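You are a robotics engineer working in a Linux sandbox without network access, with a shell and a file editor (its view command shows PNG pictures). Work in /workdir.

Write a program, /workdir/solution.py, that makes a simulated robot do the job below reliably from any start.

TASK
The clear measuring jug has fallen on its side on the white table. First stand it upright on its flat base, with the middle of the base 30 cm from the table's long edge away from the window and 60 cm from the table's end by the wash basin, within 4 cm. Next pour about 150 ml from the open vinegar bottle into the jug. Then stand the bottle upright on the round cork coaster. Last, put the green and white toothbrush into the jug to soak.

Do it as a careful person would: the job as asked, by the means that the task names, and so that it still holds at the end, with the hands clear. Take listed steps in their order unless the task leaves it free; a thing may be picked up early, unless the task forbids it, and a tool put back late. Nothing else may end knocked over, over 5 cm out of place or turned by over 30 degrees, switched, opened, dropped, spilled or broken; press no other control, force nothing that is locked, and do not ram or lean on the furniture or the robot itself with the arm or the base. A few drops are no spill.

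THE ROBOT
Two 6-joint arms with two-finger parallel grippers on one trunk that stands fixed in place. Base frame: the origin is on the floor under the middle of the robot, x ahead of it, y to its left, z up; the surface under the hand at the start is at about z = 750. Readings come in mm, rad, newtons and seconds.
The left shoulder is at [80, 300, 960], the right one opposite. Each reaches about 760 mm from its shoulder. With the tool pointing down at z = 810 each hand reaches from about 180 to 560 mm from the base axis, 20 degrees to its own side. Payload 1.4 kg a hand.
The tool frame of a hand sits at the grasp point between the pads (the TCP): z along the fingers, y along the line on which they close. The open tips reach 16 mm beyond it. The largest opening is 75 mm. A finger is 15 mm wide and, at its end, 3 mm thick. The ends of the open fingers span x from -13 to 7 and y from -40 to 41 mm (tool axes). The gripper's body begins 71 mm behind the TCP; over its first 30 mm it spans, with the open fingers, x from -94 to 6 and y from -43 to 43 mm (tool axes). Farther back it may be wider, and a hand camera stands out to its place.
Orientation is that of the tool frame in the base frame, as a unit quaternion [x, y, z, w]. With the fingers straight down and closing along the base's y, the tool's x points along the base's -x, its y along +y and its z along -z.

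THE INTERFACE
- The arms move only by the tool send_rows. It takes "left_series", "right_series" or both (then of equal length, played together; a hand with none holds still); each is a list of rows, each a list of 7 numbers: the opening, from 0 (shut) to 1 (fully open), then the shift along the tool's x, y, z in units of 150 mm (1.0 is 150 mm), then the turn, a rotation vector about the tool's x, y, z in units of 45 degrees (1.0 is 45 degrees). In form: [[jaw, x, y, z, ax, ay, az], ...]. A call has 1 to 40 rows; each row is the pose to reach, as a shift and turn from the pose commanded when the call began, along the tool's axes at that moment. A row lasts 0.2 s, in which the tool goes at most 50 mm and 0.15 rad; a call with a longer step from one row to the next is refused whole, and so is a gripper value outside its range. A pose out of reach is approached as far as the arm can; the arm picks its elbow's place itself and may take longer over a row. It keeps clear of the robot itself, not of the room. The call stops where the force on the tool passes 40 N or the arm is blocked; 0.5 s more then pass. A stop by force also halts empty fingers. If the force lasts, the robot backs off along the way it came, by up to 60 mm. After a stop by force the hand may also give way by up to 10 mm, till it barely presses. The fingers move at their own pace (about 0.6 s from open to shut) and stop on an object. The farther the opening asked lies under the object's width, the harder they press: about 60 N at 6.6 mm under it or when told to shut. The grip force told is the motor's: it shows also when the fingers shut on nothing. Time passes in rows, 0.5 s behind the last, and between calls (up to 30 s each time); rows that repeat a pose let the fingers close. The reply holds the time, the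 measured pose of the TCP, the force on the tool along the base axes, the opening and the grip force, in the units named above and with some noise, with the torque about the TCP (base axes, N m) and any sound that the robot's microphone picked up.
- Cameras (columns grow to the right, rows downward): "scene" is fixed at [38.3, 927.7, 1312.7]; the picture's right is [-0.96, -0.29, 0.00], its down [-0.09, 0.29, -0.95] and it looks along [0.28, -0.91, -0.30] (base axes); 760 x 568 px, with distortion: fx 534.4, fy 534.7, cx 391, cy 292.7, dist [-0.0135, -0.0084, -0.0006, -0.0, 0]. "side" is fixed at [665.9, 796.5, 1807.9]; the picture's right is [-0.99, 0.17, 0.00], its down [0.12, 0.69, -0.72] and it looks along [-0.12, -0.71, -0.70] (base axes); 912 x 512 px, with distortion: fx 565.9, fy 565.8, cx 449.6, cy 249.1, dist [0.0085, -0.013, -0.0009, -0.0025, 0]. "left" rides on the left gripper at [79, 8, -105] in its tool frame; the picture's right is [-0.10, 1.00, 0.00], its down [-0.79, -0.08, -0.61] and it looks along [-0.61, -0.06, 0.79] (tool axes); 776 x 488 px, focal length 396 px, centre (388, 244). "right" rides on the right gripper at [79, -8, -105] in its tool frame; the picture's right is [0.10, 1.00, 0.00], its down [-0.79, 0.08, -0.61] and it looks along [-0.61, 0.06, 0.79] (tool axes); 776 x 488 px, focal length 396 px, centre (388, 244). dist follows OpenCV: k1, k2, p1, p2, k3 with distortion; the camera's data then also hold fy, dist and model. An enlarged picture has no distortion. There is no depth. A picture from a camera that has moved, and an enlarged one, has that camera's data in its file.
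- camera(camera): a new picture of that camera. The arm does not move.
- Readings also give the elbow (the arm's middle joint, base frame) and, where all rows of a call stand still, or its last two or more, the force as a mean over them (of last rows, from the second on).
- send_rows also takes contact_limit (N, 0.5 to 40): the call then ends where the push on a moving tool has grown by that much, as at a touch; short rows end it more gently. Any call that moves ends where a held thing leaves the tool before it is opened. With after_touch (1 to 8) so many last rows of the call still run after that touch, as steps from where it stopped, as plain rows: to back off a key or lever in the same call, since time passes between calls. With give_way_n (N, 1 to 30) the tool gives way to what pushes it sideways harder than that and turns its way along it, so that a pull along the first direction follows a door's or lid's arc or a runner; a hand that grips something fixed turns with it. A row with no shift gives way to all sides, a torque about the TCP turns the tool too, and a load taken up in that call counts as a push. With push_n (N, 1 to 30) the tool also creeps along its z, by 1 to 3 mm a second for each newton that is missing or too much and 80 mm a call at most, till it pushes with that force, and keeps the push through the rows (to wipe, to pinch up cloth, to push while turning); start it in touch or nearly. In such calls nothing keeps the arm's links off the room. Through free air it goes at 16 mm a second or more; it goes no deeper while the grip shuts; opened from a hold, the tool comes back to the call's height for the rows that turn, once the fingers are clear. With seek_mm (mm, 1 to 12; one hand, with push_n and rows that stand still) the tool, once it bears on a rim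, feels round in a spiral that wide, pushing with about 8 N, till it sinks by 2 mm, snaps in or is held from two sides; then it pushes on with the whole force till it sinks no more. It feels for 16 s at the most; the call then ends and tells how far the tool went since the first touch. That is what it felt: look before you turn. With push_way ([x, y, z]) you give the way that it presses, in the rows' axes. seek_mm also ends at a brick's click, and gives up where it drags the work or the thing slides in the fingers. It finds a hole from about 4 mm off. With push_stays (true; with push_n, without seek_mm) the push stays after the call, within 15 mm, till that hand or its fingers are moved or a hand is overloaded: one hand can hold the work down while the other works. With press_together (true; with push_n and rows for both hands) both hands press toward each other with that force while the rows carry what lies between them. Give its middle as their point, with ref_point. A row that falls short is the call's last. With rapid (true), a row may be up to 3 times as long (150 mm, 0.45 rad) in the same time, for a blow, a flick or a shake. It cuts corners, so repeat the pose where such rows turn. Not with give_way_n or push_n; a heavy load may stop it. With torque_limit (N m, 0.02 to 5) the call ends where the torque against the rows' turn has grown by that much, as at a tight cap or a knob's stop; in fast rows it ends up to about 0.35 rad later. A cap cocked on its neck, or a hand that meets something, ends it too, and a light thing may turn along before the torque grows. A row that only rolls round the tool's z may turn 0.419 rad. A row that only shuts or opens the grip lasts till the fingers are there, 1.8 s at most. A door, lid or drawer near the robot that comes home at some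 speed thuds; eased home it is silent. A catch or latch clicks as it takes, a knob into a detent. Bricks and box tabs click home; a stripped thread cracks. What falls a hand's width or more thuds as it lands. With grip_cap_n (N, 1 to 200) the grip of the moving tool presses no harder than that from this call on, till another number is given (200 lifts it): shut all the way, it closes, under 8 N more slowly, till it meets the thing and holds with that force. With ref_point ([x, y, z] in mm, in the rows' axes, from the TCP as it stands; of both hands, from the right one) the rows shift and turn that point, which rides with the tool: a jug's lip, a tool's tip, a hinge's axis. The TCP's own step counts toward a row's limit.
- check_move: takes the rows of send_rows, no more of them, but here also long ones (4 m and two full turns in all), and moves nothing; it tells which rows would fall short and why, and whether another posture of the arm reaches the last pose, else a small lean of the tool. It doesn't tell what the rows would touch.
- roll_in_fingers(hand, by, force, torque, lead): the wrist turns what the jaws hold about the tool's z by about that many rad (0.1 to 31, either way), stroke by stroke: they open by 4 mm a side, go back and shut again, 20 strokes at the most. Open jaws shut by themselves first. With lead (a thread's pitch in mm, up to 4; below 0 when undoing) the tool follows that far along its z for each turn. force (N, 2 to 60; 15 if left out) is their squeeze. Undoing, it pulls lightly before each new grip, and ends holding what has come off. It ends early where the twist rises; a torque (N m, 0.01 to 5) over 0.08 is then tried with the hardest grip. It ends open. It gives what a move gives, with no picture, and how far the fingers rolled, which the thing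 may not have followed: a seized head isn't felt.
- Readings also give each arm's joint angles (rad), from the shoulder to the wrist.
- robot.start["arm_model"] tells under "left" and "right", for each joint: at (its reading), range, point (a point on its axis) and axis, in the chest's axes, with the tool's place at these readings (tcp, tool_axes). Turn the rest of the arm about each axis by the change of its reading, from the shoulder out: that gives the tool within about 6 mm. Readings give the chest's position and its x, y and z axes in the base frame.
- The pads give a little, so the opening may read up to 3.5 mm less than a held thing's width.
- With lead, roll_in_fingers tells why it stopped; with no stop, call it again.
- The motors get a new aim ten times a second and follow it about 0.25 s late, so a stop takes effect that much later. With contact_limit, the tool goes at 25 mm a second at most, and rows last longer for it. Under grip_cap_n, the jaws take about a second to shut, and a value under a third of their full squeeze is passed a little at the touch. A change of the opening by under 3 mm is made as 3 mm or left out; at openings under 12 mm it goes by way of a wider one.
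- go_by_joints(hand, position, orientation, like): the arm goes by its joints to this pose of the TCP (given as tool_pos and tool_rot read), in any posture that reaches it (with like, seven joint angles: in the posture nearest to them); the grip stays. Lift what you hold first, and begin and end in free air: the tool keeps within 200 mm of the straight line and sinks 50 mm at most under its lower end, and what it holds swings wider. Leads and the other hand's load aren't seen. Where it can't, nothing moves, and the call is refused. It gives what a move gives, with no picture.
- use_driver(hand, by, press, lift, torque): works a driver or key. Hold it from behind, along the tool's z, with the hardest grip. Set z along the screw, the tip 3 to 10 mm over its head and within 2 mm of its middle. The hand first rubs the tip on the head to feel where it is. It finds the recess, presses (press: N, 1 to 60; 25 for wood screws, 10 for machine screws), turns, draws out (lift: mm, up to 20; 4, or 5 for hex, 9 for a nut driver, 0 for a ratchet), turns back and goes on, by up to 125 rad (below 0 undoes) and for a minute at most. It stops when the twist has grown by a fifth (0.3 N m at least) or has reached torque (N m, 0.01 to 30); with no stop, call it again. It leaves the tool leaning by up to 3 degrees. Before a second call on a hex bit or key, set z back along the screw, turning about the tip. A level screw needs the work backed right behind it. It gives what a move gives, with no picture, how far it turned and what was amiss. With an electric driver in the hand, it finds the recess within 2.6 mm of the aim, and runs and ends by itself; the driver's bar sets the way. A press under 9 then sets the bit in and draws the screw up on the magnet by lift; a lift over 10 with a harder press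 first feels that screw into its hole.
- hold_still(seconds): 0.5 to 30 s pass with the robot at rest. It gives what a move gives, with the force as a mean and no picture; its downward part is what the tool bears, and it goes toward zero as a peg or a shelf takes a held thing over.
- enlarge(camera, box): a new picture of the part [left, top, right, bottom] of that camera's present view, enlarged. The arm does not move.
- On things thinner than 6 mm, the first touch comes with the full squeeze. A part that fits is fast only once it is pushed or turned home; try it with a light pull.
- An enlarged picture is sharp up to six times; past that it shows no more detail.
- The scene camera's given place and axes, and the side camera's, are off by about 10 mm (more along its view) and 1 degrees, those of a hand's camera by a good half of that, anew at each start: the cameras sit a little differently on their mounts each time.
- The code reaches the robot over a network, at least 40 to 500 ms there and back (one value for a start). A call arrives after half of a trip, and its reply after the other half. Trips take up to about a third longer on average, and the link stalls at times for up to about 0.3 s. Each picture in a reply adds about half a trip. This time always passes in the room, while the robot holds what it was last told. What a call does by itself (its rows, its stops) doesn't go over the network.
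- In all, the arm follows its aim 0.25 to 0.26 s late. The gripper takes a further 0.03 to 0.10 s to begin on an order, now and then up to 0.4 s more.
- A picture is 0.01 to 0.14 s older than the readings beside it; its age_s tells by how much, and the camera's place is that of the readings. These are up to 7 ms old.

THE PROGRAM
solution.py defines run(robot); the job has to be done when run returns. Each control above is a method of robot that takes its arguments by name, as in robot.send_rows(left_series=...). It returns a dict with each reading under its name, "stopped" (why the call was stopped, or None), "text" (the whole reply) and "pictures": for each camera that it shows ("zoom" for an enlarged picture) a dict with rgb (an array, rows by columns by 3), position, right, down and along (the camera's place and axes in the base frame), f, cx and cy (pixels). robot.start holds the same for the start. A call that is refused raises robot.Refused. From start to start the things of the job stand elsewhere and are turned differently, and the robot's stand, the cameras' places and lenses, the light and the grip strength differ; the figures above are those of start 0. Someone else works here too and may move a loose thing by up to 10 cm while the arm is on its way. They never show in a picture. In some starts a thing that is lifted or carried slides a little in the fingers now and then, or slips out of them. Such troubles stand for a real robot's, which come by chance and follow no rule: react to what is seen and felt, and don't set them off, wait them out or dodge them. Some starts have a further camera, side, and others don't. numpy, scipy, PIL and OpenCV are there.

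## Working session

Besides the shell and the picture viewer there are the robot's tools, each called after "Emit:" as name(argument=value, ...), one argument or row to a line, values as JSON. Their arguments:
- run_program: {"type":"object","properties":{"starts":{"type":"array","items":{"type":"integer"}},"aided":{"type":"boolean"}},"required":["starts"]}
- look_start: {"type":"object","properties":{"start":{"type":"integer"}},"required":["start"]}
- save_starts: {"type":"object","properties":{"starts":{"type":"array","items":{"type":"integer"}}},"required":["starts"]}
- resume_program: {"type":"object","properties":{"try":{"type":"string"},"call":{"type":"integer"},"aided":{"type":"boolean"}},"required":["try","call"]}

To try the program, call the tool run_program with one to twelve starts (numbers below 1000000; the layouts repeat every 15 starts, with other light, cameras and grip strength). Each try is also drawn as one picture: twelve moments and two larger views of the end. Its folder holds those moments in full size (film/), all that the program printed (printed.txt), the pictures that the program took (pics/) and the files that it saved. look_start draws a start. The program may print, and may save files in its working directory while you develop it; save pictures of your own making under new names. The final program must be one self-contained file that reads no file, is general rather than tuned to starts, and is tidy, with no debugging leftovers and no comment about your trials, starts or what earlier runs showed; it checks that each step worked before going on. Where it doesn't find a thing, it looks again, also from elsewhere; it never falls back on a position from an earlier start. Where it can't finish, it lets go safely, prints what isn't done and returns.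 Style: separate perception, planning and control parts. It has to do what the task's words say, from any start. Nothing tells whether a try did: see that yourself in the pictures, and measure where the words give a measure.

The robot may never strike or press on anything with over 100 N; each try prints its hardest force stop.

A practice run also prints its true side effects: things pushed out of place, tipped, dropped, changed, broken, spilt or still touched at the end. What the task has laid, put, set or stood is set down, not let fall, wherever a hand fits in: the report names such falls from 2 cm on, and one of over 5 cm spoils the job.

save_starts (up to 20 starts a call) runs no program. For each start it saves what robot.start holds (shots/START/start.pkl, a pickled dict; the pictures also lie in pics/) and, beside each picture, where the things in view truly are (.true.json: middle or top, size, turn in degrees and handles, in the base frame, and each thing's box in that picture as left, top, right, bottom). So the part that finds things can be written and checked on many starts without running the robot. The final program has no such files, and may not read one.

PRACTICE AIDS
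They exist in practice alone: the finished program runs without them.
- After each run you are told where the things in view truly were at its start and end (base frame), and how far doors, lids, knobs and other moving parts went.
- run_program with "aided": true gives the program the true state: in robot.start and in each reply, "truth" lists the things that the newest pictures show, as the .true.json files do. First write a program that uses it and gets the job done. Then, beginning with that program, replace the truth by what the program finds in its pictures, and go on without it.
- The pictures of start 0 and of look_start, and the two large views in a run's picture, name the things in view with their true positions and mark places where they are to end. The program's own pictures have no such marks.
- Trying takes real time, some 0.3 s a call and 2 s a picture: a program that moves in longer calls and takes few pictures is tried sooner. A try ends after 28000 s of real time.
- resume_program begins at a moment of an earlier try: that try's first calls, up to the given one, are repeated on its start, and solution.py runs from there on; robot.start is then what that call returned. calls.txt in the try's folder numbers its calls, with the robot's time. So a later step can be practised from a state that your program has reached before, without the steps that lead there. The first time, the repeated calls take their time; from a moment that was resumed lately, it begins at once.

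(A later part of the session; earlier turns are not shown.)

```bash
cd /workdir && wc -l src/*.py && cat src/c_planning.py
```

```text
   227 src/a_geometry.py
   337 src/b_perception.py
   310 src/b_things.py
    40 src/b_vinegar.py
   281 src/c_planning.py
   247 src/c_plans.py
   224 src/d_control.py
   498 src/e_job.py
     6 src/f_run.py
  2170 total
# ======================================================================================
# Planning
# ======================================================================================

STAND = np.array([[-110, -470, 790], [150, 470, 857.0]])       # the plate that carries the arms
MAST = np.array([[-40, 0, 850], [-40, 0, 1700.0]])
JOINT_SLACK = 0.07
CLUTTER = 8.0                                                   # added to the table, for the low things on it
PARKED = np.array([0, -0.3, 1.3, 1.3, np.pi / 2, 0])


def hand_spheres(side, opening):
    """Spheres (x, y, z, radius) that cover a hand, in its tool frame; the fingers come first."""
    levels = [(11, 3, (2, -4)), (0, 4, (2, -9)), (-14, 5, (1, -10, -20)), (-28, 7, (0, -16, -32)),
              (-43, 9, (-2, -20, -37, -54)), (-58, 11, (-4, -24, -44, -64, -84))]
    fingers = [(x, s * (opening / 2 + r), z, r) for s in (-1, 1) for z, r, xs in levels for x in xs]
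    plate = [(x, y, -77, 15) for x in (-82, -63, -44, -25, -6) for y in (-31, -10, 10, 31)]
    motors = [(-44, 0, z, 34) for z in (-105, -135, -165, -180)] + [(-83, 0, -97, 16)]
    y = 8 if side == "left" else -8
    camera = [(x, y, -120, 10) for x in (0, 18, 36, 54)] + [(80, y, -119, 21)]
    return np.array(fingers + plate + motors + camera, float)


FINGER_SPHERES = 38


def arm_spheres(kinematics, hand, q):
    """Centres (..., n, 3) and radii of spheres over the hand, the wrist and the two long links."""
    points, link, T = kinematics.chain(q)
    shoulder, elbow, end, wrist = np.moveaxis(points, -2, 0)
    links = [(wrist - 70 * link[..., 0], 46), (wrist + 40 * link[..., 0], 30), (end, 46)]
    links += [(elbow + s * (end - elbow), 44) for s in (0.8, 0.6, 0.4, 0.2)] + [(elbow, 56)]
    links += [(shoulder + s * (elbow - shoulder), 40) for s in (0.8, 0.6, 0.4, 0.2)]
    centres = np.concatenate([apply(T, hand[:, :3]), np.stack([c for c, _ in links], -2)], -2)
    return centres, np.r_[hand[:, 3], [r for _, r in links]]


def skin(centres, radii):
    """Points on the surfaces of spheres."""
    directions = unit([v for v in itertools.product((-1, 0, 1), repeat=3) if any(v)])
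    return (centres[..., None, :] + radii[:, None, None] * directions).reshape(-1, 3)


def segment_distance(points, a, b):
    a, b = a[..., None, :], b[..., None, :]
    s = np.clip(((points - a) * (b - a)).sum(-1) / ((b - a) ** 2).sum(-1), 0, 1)
    return np.linalg.norm(points - a - s[..., None] * (b - a), axis=-1)


class Space:
    """The free space of one arm, with what it holds, among the things on the table and the other arm."""

    def __init__(self, arm, other, other_q, clouds, limits, opening, load=None):
        self.kinematics, self.limits, self.other_shoulder = arm.kinematics, limits, other.kinematics.base
        self.hand = hand_spheres(arm.side, opening)
        self.own = len(self.hand)
        if load is not None:
            self.hand = np.vstack([self.hand, np.c_[load, np.zeros(len(load))]])
        self.tree = cKDTree(np.vstack(list(clouds) + [[[0, 0, -1000]]]))
        centres, radii = self.other_spheres = arm_spheres(other.kinematics, hand_spheres(other.side, MAX_OPENING), other_q)
        column = other.kinematics.base + [[10, 0, 0], [0, 0, -60]]
        self.other = cKDTree(skin(np.vstack([centres, column]), np.r_[radii, 55, 55]))

    def clearance(self, q, low=0.0, enough=60.0):
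        """The least gap to anything, up to enough; the table counts as lower by low for fingers and load."""
        q = np.asarray(q, float)
        centres, radii = arm_spheres(self.kinematics, self.hand, q)
        held = len(self.hand)
        height = centres[..., 2] - TABLE_Z - CLUTTER
        height[..., :FINGER_SPHERES] += low
        height[..., self.own:held] += low
        gap = np.minimum(height, (self.limits[:, 3] - centres @ self.limits[:, :3].T).min(-1))
        outside = np.maximum(STAND[0] - centres, centres - STAND[1])
        gap = np.minimum(gap, np.linalg.norm(np.maximum(outside, 0), axis=-1))
        gap = np.minimum(gap, segment_distance(centres, *MAST) - 45)
        for tree, extra in ((self.tree, 0), (self.other, 15)):
            gap = np.minimum(gap, tree.query(centres, distance_upper_bound=enough + 75)[0] - extra)
        gap = (gap - radii).min(-1)

        shoulder, elbow, end, _ = np.moveaxis(self.kinematics.chain(q)[0], -2, 0)
        base = self.kinematics.base
        near, size = centres[..., :held + 3, :], radii[:held + 3]
        own = np.minimum(segment_distance(near, base + [10, 0, 0], base - [0, 0, 100]) - 48,
                         segment_distance(near, shoulder, elbow) - 30) - size
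        front = np.r_[:FINGER_SPHERES, self.own - 5:held]
        fore = segment_distance(centres[..., front, :], elbow, end) - 30 - radii[front]
        return np.minimum(np.minimum(gap, enough), np.minimum(own.min(-1), fore.min(-1)) + 10)

    def solve(self, T):
        """Joint angles for tool poses, and whether they are within easy reach."""
        q, slack = self.kinematics.inverse(T)
        return q, slack > JOINT_SLACK

    def rate(self, poses, low=0.0, wanted=30.0):
        """How easily the tool goes through each series of poses (..., n, 4, 4): 1 is with ease, below 0 not at all."""
        q, slack = self.kinematics.inverse(poses)
        slack = slack.min(-1) - JOINT_SLACK
        smooth = np.abs(np.diff(q, axis=-2)).max((-1, -2)) < 0.45
        rating = np.where(smooth, np.minimum(slack / 0.3, 1), -1.0)
        rating = np.minimum(rating, np.sin(q[..., 4]).min(-1) / 0.35)
        for part in np.array_split(np.flatnonzero(rating > 0), 1 + rating.size // 400):
            if len(part):
                gap = self.clearance(q.reshape(-1, *q.shape[-2:])[part], low, wanted).min(-1)
                rating.flat[part] = np.minimum(rating.flat[part], (gap - 4) / (wanted - 4))
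        return rating

    def levelled(self, q, up):
        """Postures near q in which the tool's direction up is plumb."""
        T = self.kinematics.forward(q)
        now = T[..., :3, :3] @ up
        T[..., :3, :3] = turn(unit(np.cross(now, UP)) * np.arccos(np.clip(now[..., 2:], -1, 1))) @ T[..., :3, :3]
        return self.kinematics.inverse(T)

    def leg(self, a, b, up=None):
        """Postures from a to b, or None where they leave the arm's reach."""
        q = np.linspace(a, b, int(np.abs(b - a).max() / 0.04) + 3)
        if up is None:
            return q
        q, slack = self.levelled(q, up)
        least = min(JOINT_SLACK / 2, slack[0], slack[-1])
        return q if slack.min() >= least and np.abs(np.diff(q, axis=0)).max() < 0.2 else None

    def is_free(self, q, ends, margin):
        """Whether postures keep the margin; near the ends (posture, gap) that gap is enough."""
        if q is None:
            return False
        need = np.min([np.minimum(margin, gap - 2 + 20 * np.abs(q - end).max(-1)) for end, gap in ends], axis=0)
        return all((self.clearance(q[part], enough=margin + 1) >= need[part]).all()
                   for part in (slice(3, None, 6), slice(None)) if len(q[part]))

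    def route(self, start, goal, up=None, margin=25.0, tries=500):
        """A free path of postures, by a tree grown from both ends and then cut short; None if there is none."""
        ends = [(q, max(float(self.clearance(q)), -5.0)) for q in (start, goal)]

        def free(a, b):
            return self.is_free(self.leg(a, b, up), ends, margin)

        corners = [start, goal] if free(start, goal) else self.search(start, goal, up, margin, tries, free)
        if corners is None:
            return None
        path, i = [], 0
        while i < len(corners) - 1:
            j = next(j for j in range(len(corners) - 1, i, -1) if j == i + 1 or free(corners[i], corners[j]))
            path.append(self.leg(corners[i], corners[j], up))
            i = j
        return np.vstack(path)

    def search(self, start, goal, up, margin, tries, free):
        rng = np.random.default_rng(0)
        count = 12 * tries
        spread = np.linspace(0.15, 0.9, count)[:, None]
        via = start + rng.uniform(0, 1, (count, 1)) * (goal - start) + spread * rng.normal(size=(count, 6))
        slack = self.kinematics.slack(via)
        if up is not None:
            via, slack = self.levelled(via, up)
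        via = via[slack > JOINT_SLACK][:3 * tries]
        via = via[self.clearance(via) > margin + 5][:tries]
        length = np.linalg.norm(via - start, axis=1) + np.linalg.norm(via - goal, axis=1)
        trees = [[[start]], [[goal]]]
        for q in via[np.argsort(length)]:
            ways = []
            for tree in trees:
                nearest = sorted(tree, key=lambda way: np.linalg.norm(way[-1] - q))[:2]
                options = [tree[0]] + [way for way in nearest if way is not tree[0]]
                way = next((way for way in options if free(way[-1], q)), None)
                if way is not None:
                    tree.append(way + [q])
                    ways.append(tree[-1])
            if len(ways) == 2:
                return ways[0] + ways[1][-2::-1]
        return None


def in_frame(points):
    """Whether points, given in a hand camera's axes, are in its picture and clear of the open fingers."""
    depth = np.maximum(points[..., 2], 1)
    x, y = np.abs(points[..., 0]) / depth, points[..., 1] / depth
    return (x < 0.9) & (-0.56 < y) & (y < 0.36) & ~((y > -0.16) & (0.2 < x) & (x < 0.52 + 1.05 * y))


def viewing_postures(space, mount, now, points, eye, roam, count=8000):
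    """Free postures, best first, whose camera stands near the eye and shows the points."""
    rng = np.random.default_rng(1)
    offset = rng.normal(size=(count, 3)) * np.geomspace(12, 200, count)[:, None]
    aim = np.c_[rng.normal(0, 0.15, count), rng.normal(-0.24, 0.1, count), np.ones(count)]
    along = unit(points.mean(0) - eye - offset)
    R = tool_axes(along, np.cross(along, rng.normal(size=(count, 3))))
    cameras = pose(R @ np.swapaxes(tool_axes(aim, np.cross(aim, [1, 0, 0])), 1, 2), eye + offset)
    q, ok = space.solve(cameras @ inverse(mount))
    framed = in_frame(apply(inverse(cameras), points))
    cost = np.linalg.norm(offset, axis=1) / roam + 2 * np.linalg.norm(aim[:, :2] - [0, -0.24], axis=1)
    cost += 3 * np.maximum(0, np.abs(q[:, 4] - np.pi / 2) - 1.0) + 0.3 * np.linalg.norm(q - now, axis=1)
    order = np.flatnonzero(ok)[np.argsort((cost - 10 * framed.mean(1))[ok])][:1500]
    order = order[space.clearance(q[order], enough=36.0) > 35][:200] if len(order) else order
    centres, radii = space.other_spheres
    shown = framed[order] & (segment_distance(centres, cameras[order, None, :3, 3], points[None]) > radii).all(-1)
    return q[order[np.argsort(cost[order] - 10 * shown.mean(1))]]


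def way_up(space, tool, height):
    """Poses that raise the tool as far as the arm can, a little aslant where that keeps it clearer of its neighbours."""
    ways = np.vstack([[0, 0, 0], circle(0.4, 0, 8)]) + UP
    poses = shift(ways[:, None] * np.linspace(0, height, 17)[:, None]) @ tool
    q, slack = space.kinematics.inverse(poses)
    reached = np.cumprod(slack >= np.minimum(JOINT_SLACK / 2, slack[:, :1]), axis=1) > 0
    gaps = np.minimum.accumulate(space.clearance(q[:, 1:], low=100, enough=25), axis=1) + space.clearance(q[:, 1:], 100, 25)
    best = (((gaps + 20) * reached[:, 1:]).mean(1) + 3 * (np.arange(len(ways)) == 0)).argmax()
    return poses[best, reached[best]]


class Scene:
    """Where the table and the things on it were last seen."""
    SHAPES = {"jug": Jug, "bottle": Bottle, "brush": Brush, "sprayer": Sprayer, "coaster": Coaster}
    TALL = ("jug", "bottle", "sprayer")

    def __init__(self):
        self.corner, self.poses, self.vinegar = None, {}, 0.0
        self.sought = dict.fromkeys(self.SHAPES)      # things to be looked for, with the place where each last was

    def __getitem__(self, name):
        return self.poses.get(name)

    def __setitem__(self, name, T):
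        if T is not None:
            self.poses[name] = T
            self.sought.pop(name, None)

    def doubt(self, *names):
        """These things are likely where they were, but have to be seen again."""
        self.sought.update({name: self[name][:3, 3] for name in names if name in self.poses})

    def lose(self, name):
        self.doubt(name)
        self.poses.pop(name, None)

    def lost_tall(self):
        return [name for name in self.TALL if name in self.sought and name not in self.poses]

    @property
    def jug_place(self):
        return apply(self.corner, [[FROM_LONG_EDGE, -FROM_END, 0]])[0]

    def area(self, near=None, reach=190.0):
        """The bounds in x and in y of the part of the table that is worked on, or of its part round a place."""
        bounds = np.array(WORK_AREA)
        if self.corner is not None:
            bounds[0, 0], bounds[1, 1] = self.corner[:2, 3] + [10, -10]
        if near is None:
            return bounds
        return np.clip(np.clip(near[:2], *bounds.T)[:, None] + [-reach, reach], bounds[:, :1], bounds[:, 1:])

    def clouds(self, without=()):
        return [apply(T, self.SHAPES[name].points()) for name, T in self.poses.items() if name not in without]

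    def ceiling(self, name, near):
        """A layer of points as high as a thing, over where it may stand."""
        return area_grid(TABLE_Z + self.SHAPES[name].HEIGHT, 25.0, self.area(near, 140.0)).reshape(-1, 3)

    def limits(self):
        """Half spaces that keep the arms off the dispenser, the basin and the wall."""
        if self.corner is None:
            return np.array([[1, 0, 0, 660], [0, 1, 0, 800], [0, -1, 0, 560.0]])
        across, along, corner = self.corner[:3, 0], self.corner[:3, 1], self.corner[:3, 3]
        return np.array([[*across, across @ corner + 510], [*along, along @ corner + 150], [*-along, 1250 - along @ corner]])

    def jug_in_place(self):
        jug = self["jug"]
        return jug is not None and is_upright(jug) and np.hypot(*(jug[:3, 3] - self.jug_place)[:2]) < 28

    def bottle_on_coaster(self):
        bottle, coaster = self["bottle"], self["coaster"]
        return bottle is not None and coaster is not None and is_upright(bottle) and distance(bottle, coaster) < 22

    def brush_in_jug(self):
        jug, brush = self["jug"], self["brush"]
        if jug is None or brush is None or not is_upright(jug):
            return False
        x, y, z = apply(inverse(jug) @ brush, [[Brush.HALF, 0, 0]])[0]
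        return np.hypot(x, y) < Jug.BASE_RADIUS and z < 25 and abs(brush[2, 0]) > 0.5
```

```bash
cd /workdir && cat src/c_plans.py
```

```text
def backed(poses, lengths):
    """Tool poses (..., 4, 4) drawn back along the fingers by each of the lengths: (..., n, 4, 4)."""
    return poses[..., None, :, :] @ shift(-np.outer(lengths, UP))


def raised(poses, heights):
    return shift(np.outer(heights, UP)) @ poses[..., None, :, :]


def gap_to(clouds, points):
    """The least distance from each set of points (..., n, 3) to the clouds, up to 100."""
    tree = cKDTree(np.vstack(list(clouds) + [[[0, 0, -1000]]]))
    return np.minimum(tree.query(points, distance_upper_bound=100)[0].min(-1), 100)


def fits_hand(grasps, shape, opening, least):
    """Which grasps (tool poses in the thing's frame) let the open hand come in without touching the thing."""
    hand, tree = hand_spheres("left", opening), cKDTree(shape.points(4.0))
    gap = tree.query(apply(backed(grasps, (0, 15, 30)), hand[:, :3]))[0] - hand[:, 3]
    return (gap[..., :FINGER_SPHERES].min((1, 2)) > least) & (gap[..., FINGER_SPHERES:].min((1, 2)) > 7)


Handling = collections.namedtuple("Handling", "opening standoffs held mass low lift rest")
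# the opening to come with, the distances from which the hand looks again, the opening's range once the thing is held,
# its kg, how much lower than elsewhere the fingers may go, how high it is lifted, and its origin's height at rest
HANDLING = {"jug": Handling(38.0, (80, 34), (-1, 9), 0.12, 25.0, 60.0, 0.0),
            "bottle": Handling(MAX_OPENING, (85, 52), (58, 70), 0.68, 25.0, 170.0, 0.0),
            "brush": Handling(44.0, (90, 35), (3, 18), 0.0, 60.0, 80.0, Brush.AXIS_Z)}


def jug_grasps():
    """Pinches of the wall at the rim, clear of handle and spout, with the fingers slanted along the rim."""
    grasps = np.array([pose(about(2, place)) @ pose(about(1, Jug.TAPER) @ tool_axes(-UP, [way, 0, 0]) @ about(1, -slant), [58, 0, 134])
                       for place in np.radians(np.r_[45:136:15, -135:-44:15]) for way in (1, -1)
                       for slant in np.radians([0, 20, 35, 45, 55])])
    return grasps[fits_hand(grasps, Jug, HANDLING["jug"].opening, 1.5)]


def bottle_grasps():
    """Grips round the body from the side, the fingers along x and a little downward."""
    grasps = np.array([pose(about(1, dip) @ tool_axes([1, 0, 0], [0, way, 0]), [0, 0, height]) @ shift([0, 0, 4])
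                       for way in (1, -1) for height in (92, 106) for dip in np.radians([10, 18, 25, 34])])
    return grasps[fits_hand(grasps, Bottle, MAX_OPENING, 1.0)]


def brush_grasps():
    """Grips across the handle near its end, the fingers slanted toward the head."""
    grasps = []
    for x, way, slant in itertools.product((-84, -72), (1, -1), np.radians([-15, 0, 12, 24, 36])):
        R = about(1, -slant) @ tool_axes(-UP, [0, way, 0])
        lowest = (np.array([[-9, 0, 13], [0, 0, 16], [7, 0, 16]]) @ R[2]).min()
        grasps.append(pose(R, np.array([x, 0, 0]) - R[:, 2] * (lowest + Brush.AXIS_Z - 1.5) / R[2, 2]))
    return np.array(grasps)


def rate_pick(space, name, tools):
    way = np.concatenate([backed(tools, np.linspace(HANDLING[name].standoffs[0], 0, 4)), raised(tools, (25, 50))], -3)
    return space.rate(way, HANDLING[name].low)


def rate_place(space, name, tools):
    way = np.concatenate([raised(tools, (50, 25)), backed(tools, np.linspace(0, HANDLING[name].standoffs[0], 4))], -3)
    return space.rate(way, HANDLING[name].low)


def ranked(rating, count):
    """Index tuples of the best ratings above zero."""
    order = np.argsort(-rating, axis=None)[:count]
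    return [np.unravel_index(k, rating.shape) for k in order if rating.flat[k] > 0]


def joint_rating(*ratings):
    """Mostly the worst of the ratings; the others decide between equals."""
    ratings = np.broadcast_arrays(*ratings)
    return np.min(ratings, axis=0) * (1 + 0.3 * np.mean(np.clip(ratings, 0, 1), axis=0))


def jug_goals(scene):
    """The jug's poses at its place, and how well each leaves room round it; the handle should not face the bottle."""
    goals = pose(about(2, np.radians(np.arange(0, 360, 10))), scene.jug_place)
    room = (gap_to(scene.clouds(without=("jug", "brush")), apply(goals, Jug.points(15))) - 8) / 35
    return goals, np.minimum(room, 1.0 - 0.35 * np.maximum(0, goals[:, :3, 0] @ unit([-0.5, 1, 0])))


def plan_jug(space, scene):
    """Options (rating, grasp), best first, for taking the jug to its place."""
    grasps, (goals, room) = jug_grasps(), jug_goals(scene)
    pick = rate_pick(space, "jug", scene["jug"] @ grasps)
    grasps, pick = grasps[pick > 0], pick[pick > 0]
    if not len(grasps):
        return []
    rating = joint_rating(pick[:, None], rate_place(space, "jug", goals @ grasps[:, None]), room).max(1)
    return [(rating[k], grasps[k]) for k, in ranked(rating, 5)]


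def spun(T, step=10):
    return T @ pose(about(2, np.radians(np.arange(0, 360, step))))


class Pour:
    """The held bottle's poses as it tips toward a heading, its lip as low over the jug as bottle and hand allow."""
    TILTS = np.radians(np.arange(0, 111, 5))
    LIP = np.array([Bottle.LIP_RADIUS, 0, Bottle.HEIGHT])
    SHORT = np.interp(np.degrees(TILTS), [0, 15, 45, 110], [120, 100, 20, 20])     # of the jug's middle
    LEAST = np.interp(np.degrees(TILTS), [0, 60], [Bottle.HEIGHT + HANDLING["bottle"].lift, Jug.HEIGHT + 28])

    def __init__(self, grasp, spin, way):
        self.way, self.spin = way, spin
        hand = hand_spheres("left", 2 * Bottle.RADIUS)
        body = np.vstack([Bottle.points(6.0), skin(apply(grasp, hand[:, :3]), hand[:, 3] + 6)]) @ about(2, spin).T
        body = (body - self.LIP) @ np.swapaxes(about(1, self.TILTS), 1, 2)
        aside = np.maximum(np.hypot(body[..., 0] - self.SHORT[:, None], body[..., 1]) - Jug.RIM_RADIUS - 8, 0)
        heights = (np.where(aside < 14, Jug.HEIGHT + np.sqrt(np.maximum(14 ** 2 - aside ** 2, 0)), 42) - body[..., 2]).max(1)
        self.heights = np.maximum(np.maximum.accumulate(heights[::-1])[::-1], self.LEAST)

    def poses(self, jug, degrees):
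        """Bottle poses (ways, tilts, 4, 4)."""
        way, tilts = np.asarray(self.way)[..., None], np.radians(degrees)
        lip = jug[:3, 3] - np.interp(tilts, self.TILTS, self.SHORT)[:, None] * heading(way)
        lip = lip + np.interp(tilts, self.TILTS, self.heights)[:, None] * UP
        return pose(about(2, way) @ about(1, tilts), lip) @ shift(-self.LIP) @ pose(about(2, self.spin))


def plan_pour(space, scene, grasp):
    """Options (rating, pour), best first."""
    ways = np.radians(np.arange(0, 360, 15))
    spins = np.radians(np.arange(-90, 91, 22.5)) - np.arctan2(grasp[1, 2], grasp[0, 2])
    others = scene.clouds(without=("bottle", "jug")) + [apply(scene["jug"], np.vstack([Jug.HANDLE, [-72, 0, Jug.HEIGHT]]))]
    open_view = 0.8 + 0.2 * heading(ways) @ unit((space.other_shoulder - scene["jug"][:3, 3]) * [0.3, 1, 0])
    rating = []
    for spin in spins:
        pour = Pour(grasp, spin, ways)
        bottles = pour.poses(scene["jug"], np.arange(0, 101, 10))
        room = gap_to(others, apply(bottles, Bottle.points(25))).min(-1)
        drop = np.interp(np.radians(70), pour.TILTS, pour.heights) - Jug.HEIGHT
        rating.append(joint_rating(space.rate(bottles @ grasp, wanted=16.0), (room - 8) / 14, min(1, 45 / drop), open_view))
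    rating = np.array(rating)
    return [(rating[k, m], Pour(grasp, spins[k], ways[m])) for k, m in ranked(rating, 8)]


class Dose:
    """How far to tip the bottle next: each degree frees about as much vinegar, which then runs out over some seconds."""
    FIRST, LAST, ML_PER_DEGREE, LAG = 68.0, 102.0, 25.0, 3.5

    def __init__(self, amount):
        self.amount, self.tilt, self.pending, self.flowing, self.steps = amount, self.FIRST, 0.0, False, 0

    def restart(self, amount):
        """Go on from a settled amount; a top-up goes back to the last tilt and at least one step further."""
        self.amount, self.pending, self.steps = amount, 0.3 * self.pending, 0

    def advance(self):
        if self.flowing:
            wanted = np.clip(0.7 * (AMOUNT_ML - self.amount) + 5, 15, 60)
            step = np.clip((wanted - self.pending) / self.ML_PER_DEGREE, 0, 2)
        else:
            step = (3.0 if self.tilt < 76 else 2.0) if self.amount < 70 else 1.0
        self.tilt, self.pending, self.steps = self.tilt + step, self.pending + step * self.ML_PER_DEGREE, self.steps + 1

    def note(self, reading, seconds):
        """Take in the gauge's reading; where ripples hide the level, go by what should have run."""
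        run = self.pending * (1 - np.exp(-seconds / self.LAG))
        self.pending -= run
        self.flowing = self.flowing or reading > self.amount + 8
        if self.flowing:
            self.amount = reading if reading > self.amount - 8 else self.amount + run

    @property
    def complete(self):
        return self.tilt > self.LAST or self.flowing and self.steps > 0 and self.amount + 0.6 * self.pending + 7 > AMOUNT_ML


def plan_set_down(space, name, goals, grasp, liking=1.0):
    """Options (rating, goal), best first."""
    rating = joint_rating(rate_place(space, name, goals @ grasp), liking)
    return [(rating[k], goals[k]) for k, in ranked(rating, 8)]


def coaster_goals(scene):
    return spun(shift(scene["coaster"][:3, 3] + Coaster.HEIGHT * UP))


def resting_goals(scene, name, origin):
    """Poses in which a thing rests on the table round a place, and how well each keeps near it and clear of the rest."""
    offsets = np.vstack([[0, 0, 0], circle(60, 0, 6), circle(120, 0, 12)])
    goals = spun(shift(np.r_[origin[:2], TABLE_Z + HANDLING[name].rest] + offsets)[:, None], 20).reshape(-1, 4, 4)
    points, area = apply(goals, Scene.SHAPES[name].points(20)), scene.area()
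    inside = ((points[..., :2] > area[:, 0]) & (points[..., :2] < area[:, 1] - 60)).all((1, 2))
    room = (gap_to(scene.clouds(without=(name,)), points) - 8) / 30
    return goals, np.where(inside, np.minimum(room, 1 - np.hypot(*(goals[:, :2, 3] - origin[:2]).T) / 300), -1.0)


def plan_bottle(space, scene, pouring):
    """Options (rating, grasp), best first, for a grasp that serves for the pour and for the coaster."""
    options = []
    for grasp in bottle_grasps():
        later = [plan_set_down(space, "bottle", coaster_goals(scene), grasp)]
        later += [plan_pour(space, scene, grasp)] if pouring and later[0] else []
        if all(later):
            grasps = spun(np.eye(4)) @ grasp
            liking = 1.0 if grasp[2, 0] < 0 else 0.5
            rating = joint_rating(rate_pick(space, "bottle", scene["bottle"] @ grasps), liking,
                                  *[min(option[0][0], 1.0) for option in later])
            options += [(rating[k], grasps[k]) for k, in ranked(rating, 3)]
    return sorted(options, key=lambda option: -option[0])[:8]


def brush_goals(scene):
    """Poses of the brush with its head on the jug's floor and its handle leaning toward the far rim."""
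    ways, leans, spins = np.meshgrid(np.radians(np.arange(0, 360, 20)), np.radians([6, 15, 24]),
                                     np.radians(np.arange(0, 360, 30)), indexing="ij")
    R = about(2, ways) @ about(1, np.pi / 2 - leans) @ about(0, spins)
    head = scene["jug"][:3, 3] + heading(ways) * 30 + (Jug.FLOOR + 7) * UP
    spout = np.abs(heading(ways) @ scene["jug"][:3, 0])
    return (pose(R, head) @ shift([-Brush.HALF, 0, 0])).reshape(-1, 4, 4), (1 - 1.2 * (0.42 - leans) - 0.05 * spout).ravel()


def plan_dip(space, scene, grasp):
    """Options (rating, goal), best first, for lowering the brush into the jug from above its rim."""
    goals, liking = brush_goals(scene)
    tools = goals @ grasp
    way = np.concatenate([raised(tools, np.linspace(Jug.HEIGHT + 25, 0, 5)), backed(tools, (25, 50))], -3)
    rating = joint_rating(space.rate(way, wanted=16.0), liking)
    return [(rating[k], goals[k]) for k, in ranked(rating, 8)]


def rate_brush_grasps(space, scene, lying):
    """How well each grasp takes the brush from each of its lying poses into the jug: (poses, grasps)."""
    grasps = brush_grasps()
    pick = rate_pick(space, "brush", lying[:, None] @ grasps)
    dip = [max([r for r, _ in plan_dip(space, scene, g)], default=-1) if p > 0 else -1 for g, p in zip(grasps, pick.max(0))]
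    return joint_rating(pick, dip)


def plan_brush(space, scene):
    """Options (rating, grasp), best first, for a grasp with which the brush goes into the jug."""
    rating, grasps = rate_brush_grasps(space, scene, scene["brush"][None])[0], brush_grasps()
    return [(rating[k], grasps[k]) for k, in ranked(rating, 4)]


def plan_brush_move(space, scene):
    """Options (rating, grasp), best first, for just taking the brush up."""
    grasps = np.concatenate([shift([x, 0, 0]) @ brush_grasps() for x in (0, 40, 90)])
    rating = joint_rating(rate_pick(space, "brush", scene["brush"] @ grasps), 1 - np.abs(grasps[:, 0, 2]))
    return [(rating[k], grasps[k]) for k, in ranked(rating, 4)]
```

```bash
cd /workdir && cat src/d_control.py
```

```text
# ======================================================================================
# Control
# ======================================================================================

class Trouble(Exception):
    """A step did not go as planned."""


class Lost(Trouble):
    """A thing is not where it was taken to be."""


def tool_reading(reply, side):
    return pose(Rotation.from_quat(reply[side + "_tool_rot"]).as_matrix(), reply[side + "_tool_pos"])


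class Arm:
    """Moves one arm along true tool poses. The calibration turns them into what the motors must read."""
    STIFFNESS = np.array([80, 80, 80, 10, 10, 10.0])                  # N m per rad
    DRAG = np.array([0.0025, 0.001, 0.001, 0.001, 0.004, 0.004])      # rad lost to friction without any torque
    FRICTION = np.array([0.1, 0.105, 0.095, 0.07, 0.07, 0.07])        # share of the torque that friction takes

    def __init__(self, robot, side, calibration):
        self.robot, self.side, self.calibration = robot, side, calibration
        self.kinematics = calibration.kinematics[side]
        self.grip, self.load = 1.0, 0.0       # the opening asked for, and the kg that the hand bears
        self.holds, self.held = None, None    # the name of the thing in the hand, and its pose in the tool frame
        self.trim = np.zeros(6)               # what the joints need beyond the lead that is reckoned for them
        self.read(robot.start)
        self.aim = self.reading
        self.command = self.kinematics.forward(self.reading)

    def read(self, reply):
        """The joint angles are taken from the tool's pose, which is told more finely, where the two agree."""
        self.reply, self.opening = reply, reply[self.side + "_width"]
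        told = np.array(reply[self.side + "_joint angles"])[JOINTS]
        fine = self.kinematics.inverse(tool_reading(reply, self.side))[0]
        self.reading = fine if np.abs(fine - told).max() < 0.004 else told

    @property
    def pose(self):
        return self.calibration.tool(self.side, self.reading, self.load)

    @property
    def q(self):
        return self.kinematics.inverse(self.pose)[0]

    def lead(self, q, load):
        """By how much the command must lead the soft joints to bear a load, and to overcome their friction."""
        own, total = gravity_torques(self.kinematics, q, 0.0), gravity_torques(self.kinematics, q, load)
        return (own - total) / self.STIFFNESS, self.DRAG + self.FRICTION * np.abs(total) / self.STIFFNESS

    def commanded(self, q):
        return self.kinematics.forward(np.clip(q, self.kinematics.low + 0.005, self.kinematics.high - 0.005))

    def send(self, commands, **options):
        """Send commanded poses as rows. Returns why the arm stopped, or None."""
        steps = inverse(self.command) @ commands
        rows = np.c_[np.full(len(steps), self.grip), steps[:, :3, 3] / 150, turn_of(steps) / (np.pi / 4)]
        self.read(self.robot.send_rows(**{self.side + "_series": rows.tolist()}, **options))
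        self.command = commands[-1]
        stopped = self.reply["stopped"] or next((str(v) for k, v in self.reply.items() if "out of reach" in k), None)
        if stopped:
            self.regain_command()
        return stopped

    def regain_command(self):
        """A stop replaces the commanded pose by one that is not told: give the arm a known one where it stands."""
        if self.opening < 1.5:
            self.load = 0.0
        self.aim, self.trim = self.reading, np.zeros(6)
        self.command = self.commanded(self.reading + 0.85 * self.lead(self.reading, self.load)[0])
        try:
            self.read(self.robot.go_by_joints(hand=self.side, position=self.command[:3, 3].tolist(),
                                              orientation=Rotation.from_matrix(self.command[:3, :3]).as_quat().tolist(),
                                              like=self.reply[self.side + "_joint angles"]))
        except self.robot.Refused:
            pass

    def drive(self, q, sag, friction, **options):
        """One call through joint readings, each led against the load and against friction."""
        way, ways = np.zeros(6), []
        for step in np.diff(np.vstack([self.reading, q]), axis=0):
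            way = np.clip(way + np.clip(step / 0.002, -0.7, 0.7), -1, 1)
            ways.append(way)
        led = q + self.trim + sag + np.array(ways) * friction
        if np.abs(sag[-1]).max() > 0.04:
            # the robot takes an arm that rests far from its command as blocked, unless it reads a force to match:
            # friction bears some of the load at the shoulder and the wrist, and the elbow keeps its strain
            strain = np.r_[way[0], np.sign(sag[-1, 1:4]) * [-0.7, 1.6, -0.3], way[4:]]
            led = np.vstack([led, np.tile(led[-1] + (strain - way) * friction[-1], (4, 1))])
        commands = self.commanded(led)
        first = between(self.command, commands[0], int(row_count(self.command, commands[0])) + 2)[1:-1]
        self.aim = q[-1]
        return self.send(np.concatenate([first, commands]), **options)

    def follow(self, poses, speed=1.0, loads=None, **options):
        """Go through true tool poses, starting and ending gently. Returns why the arm stopped, or None."""
        loads = np.full(len(poses), self.load) if loads is None else loads
        q = self.calibration.readings(self.side, poses, loads)
        q += np.linspace(1, 0, len(q))[:, None] * (self.reading - q[0])
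        sag, friction = self.lead(q, loads)
        T = self.kinematics.forward(q + sag)
        done = np.r_[0, np.cumsum(np.maximum(row_count(T[:-1], T[1:]), np.abs(np.diff(q, axis=0)).max(1) / 0.14) + 1e-6)]
        calls = int(done[-1] / speed / 30) + 1
        rows = np.arange(int(done[-1] / speed / calls) + 4) + 0.5
        at = np.cumsum(np.tile(np.minimum(3, np.minimum(rows, rows[::-1])), calls))
        table = np.stack([np.interp(at / at[-1] * done[-1], done, c) for c in np.c_[q, sag, friction, loads].T], -1)
        for part in np.split(table, calls):
            self.load = part[-1, 18]
            stopped = self.drive(*np.split(part[:, :18], 3, axis=1), **options)
            if stopped:
                return stopped
        return None

    def run(self, poses, speed=1.0, loads=None):
        stopped = self.follow(poses, speed, loads)
        if stopped:
            raise Trouble(f"the {self.side} arm was stopped: {stopped}")

    def travel(self, path, speed=1.0):
        self.trim = np.zeros(6)
        self.run(self.kinematics.forward(path), speed)

    def slide(self, goal, speed=0.5):
        """A straight move to a true tool pose."""
        self.run(between(self.pose, goal, 12), speed)

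    def learn(self):
        """Take in by how much the last move fell short in free air: as weight, as far as that explains it."""
        self.trim = np.clip(self.trim + self.aim - self.reading, -0.06, 0.06)
        self.aim = self.reading
        if self.load > 0.2:
            per_kg, friction = self.lead(self.reading, 1.0)
            more = (per_kg / friction ** 2) @ self.trim / ((per_kg / friction ** 2) @ per_kg)
            self.load, self.trim = self.load + more, self.trim - more * per_kg

    def move_to(self, goal, speed=0.5, within=2.5):
        """A straight move, repeated until the soft joints have brought the tool to this true pose."""
        log = []  # DEBUG
        for _ in range(4):
            self.slide(goal, speed)
            self.learn()
            miss = max(distance(self.pose, goal), 100 * np.linalg.norm(turn_of(inverse(goal) @ self.pose)))
            log.append(round(miss, 1))  # DEBUG
            if miss < within:
                break
        print("  move", *log, "load %.2f" % self.load)  # DEBUG

    def bear(self, load):
        """Take up a load, or leave it to the table, without moving."""
        self.trim = np.zeros(6)
        self.run(np.repeat(self.pose[None], 8, 0), 0.2, np.linspace(self.load, load, 8))

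    def rest(self):
        """Take the strain off the joints' friction, so that the arm does not creep."""
        self.aim = self.reading
        self.send(self.commanded(self.reading + self.lead(self.reading, self.load)[0])[None])

    def set_grip(self, opening, rows=4, **options):
        self.grip = float(np.clip(opening / MAX_OPENING, 0, 1))
        self.send(np.repeat(self.command[None], rows, 0), **options)

    def wait(self, seconds):
        self.read(self.robot.hold_still(seconds=seconds))


def row_count(A, B):
    """How many rows the steps between poses take, with some room to spare."""
    return np.maximum(distance(A, B) / 40, np.linalg.norm(turn_of(inverse(A) @ B), axis=-1) / 0.12)


class Eyes:
    """Takes pictures with the hands' cameras and ties each into the calibration."""

    def __init__(self, robot, arms, calibration, scene):
        self.robot, self.arms, self.calibration, self.scene = robot, arms, calibration, scene

    def look(self, arm, tie=True):
        arm.wait(0.5)
        view = View(self.robot.camera(camera=arm.side)["pictures"][arm.side], arm.side, arm.reading, arm.opening, arm.load)
        self.calibration.add(view)
        self.mask(view)
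        if tie and self.calibration.connect(len(self.calibration.views) - 1, reach=24):
            self.calibration.solve(rounds=4)
        return view

    def enlarge(self, view, points):
        """A new, sharper picture of the points, while the arm still stands where it took the view."""
        pixels, size = view.project(points), np.array(view.rgb.shape[1::-1], float)
        box = size * np.clip((np.ptp(pixels, axis=0) / size).max() * 1.25, 1 / 6, 1)
        corner = np.clip((pixels.min(0) + pixels.max(0) - box) / 2, 0, size - box)
        reply = self.robot.enlarge(camera=view.side, box=np.r_[corner, corner + box].round().tolist())
        part = View(reply["pictures"]["zoom"], view.side, view.q, view.opening, view.load, whole=view)
        self.mask(part)
        return part

    def mask(self, view):
        """Mark what the arms hide, and where known things hide the table."""
        to_camera = inverse(view.pose)
        for piece in hand_outlines(view.opening):
            view.hide(apply(inverse(self.calibration.mount(view.side)), piece), 0.015 if self.calibration.fingertips else 0.06)
        for arm in self.arms.values():
            hand = hand_spheres(arm.side, arm.opening)
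            centres, radii = arm_spheres(arm.kinematics, hand, arm.q)
            for k in range(len(hand) + 3 if arm.side == view.side else 0, len(radii)):
                view.hide(apply(to_camera, skin(centres[k:k + 1], radii[k:k + 1])), 0.005)
            if arm.holds:
                self.scene[arm.holds] = arm.pose @ arm.held
        for cloud in self.scene.clouds():
            view.hide(apply(to_camera, cloud), 0.02, view.bare)


def make_calibration(start):
    chest = np.array(start["chest position"])
    kinematics = {side: Kinematics(start["arm_model"][side], chest) for side in SIDES}
    mounts = {}
    for side in SIDES:
        picture = start["pictures"][side]
        axes = Rotation.from_matrix(np.stack([picture[k] for k in ("right", "down", "along")], -1)).as_matrix()
        mounts[side] = inverse(tool_reading(start, side)) @ pose(axes, picture["position"])
    return Calibration(kinematics, mounts)
```

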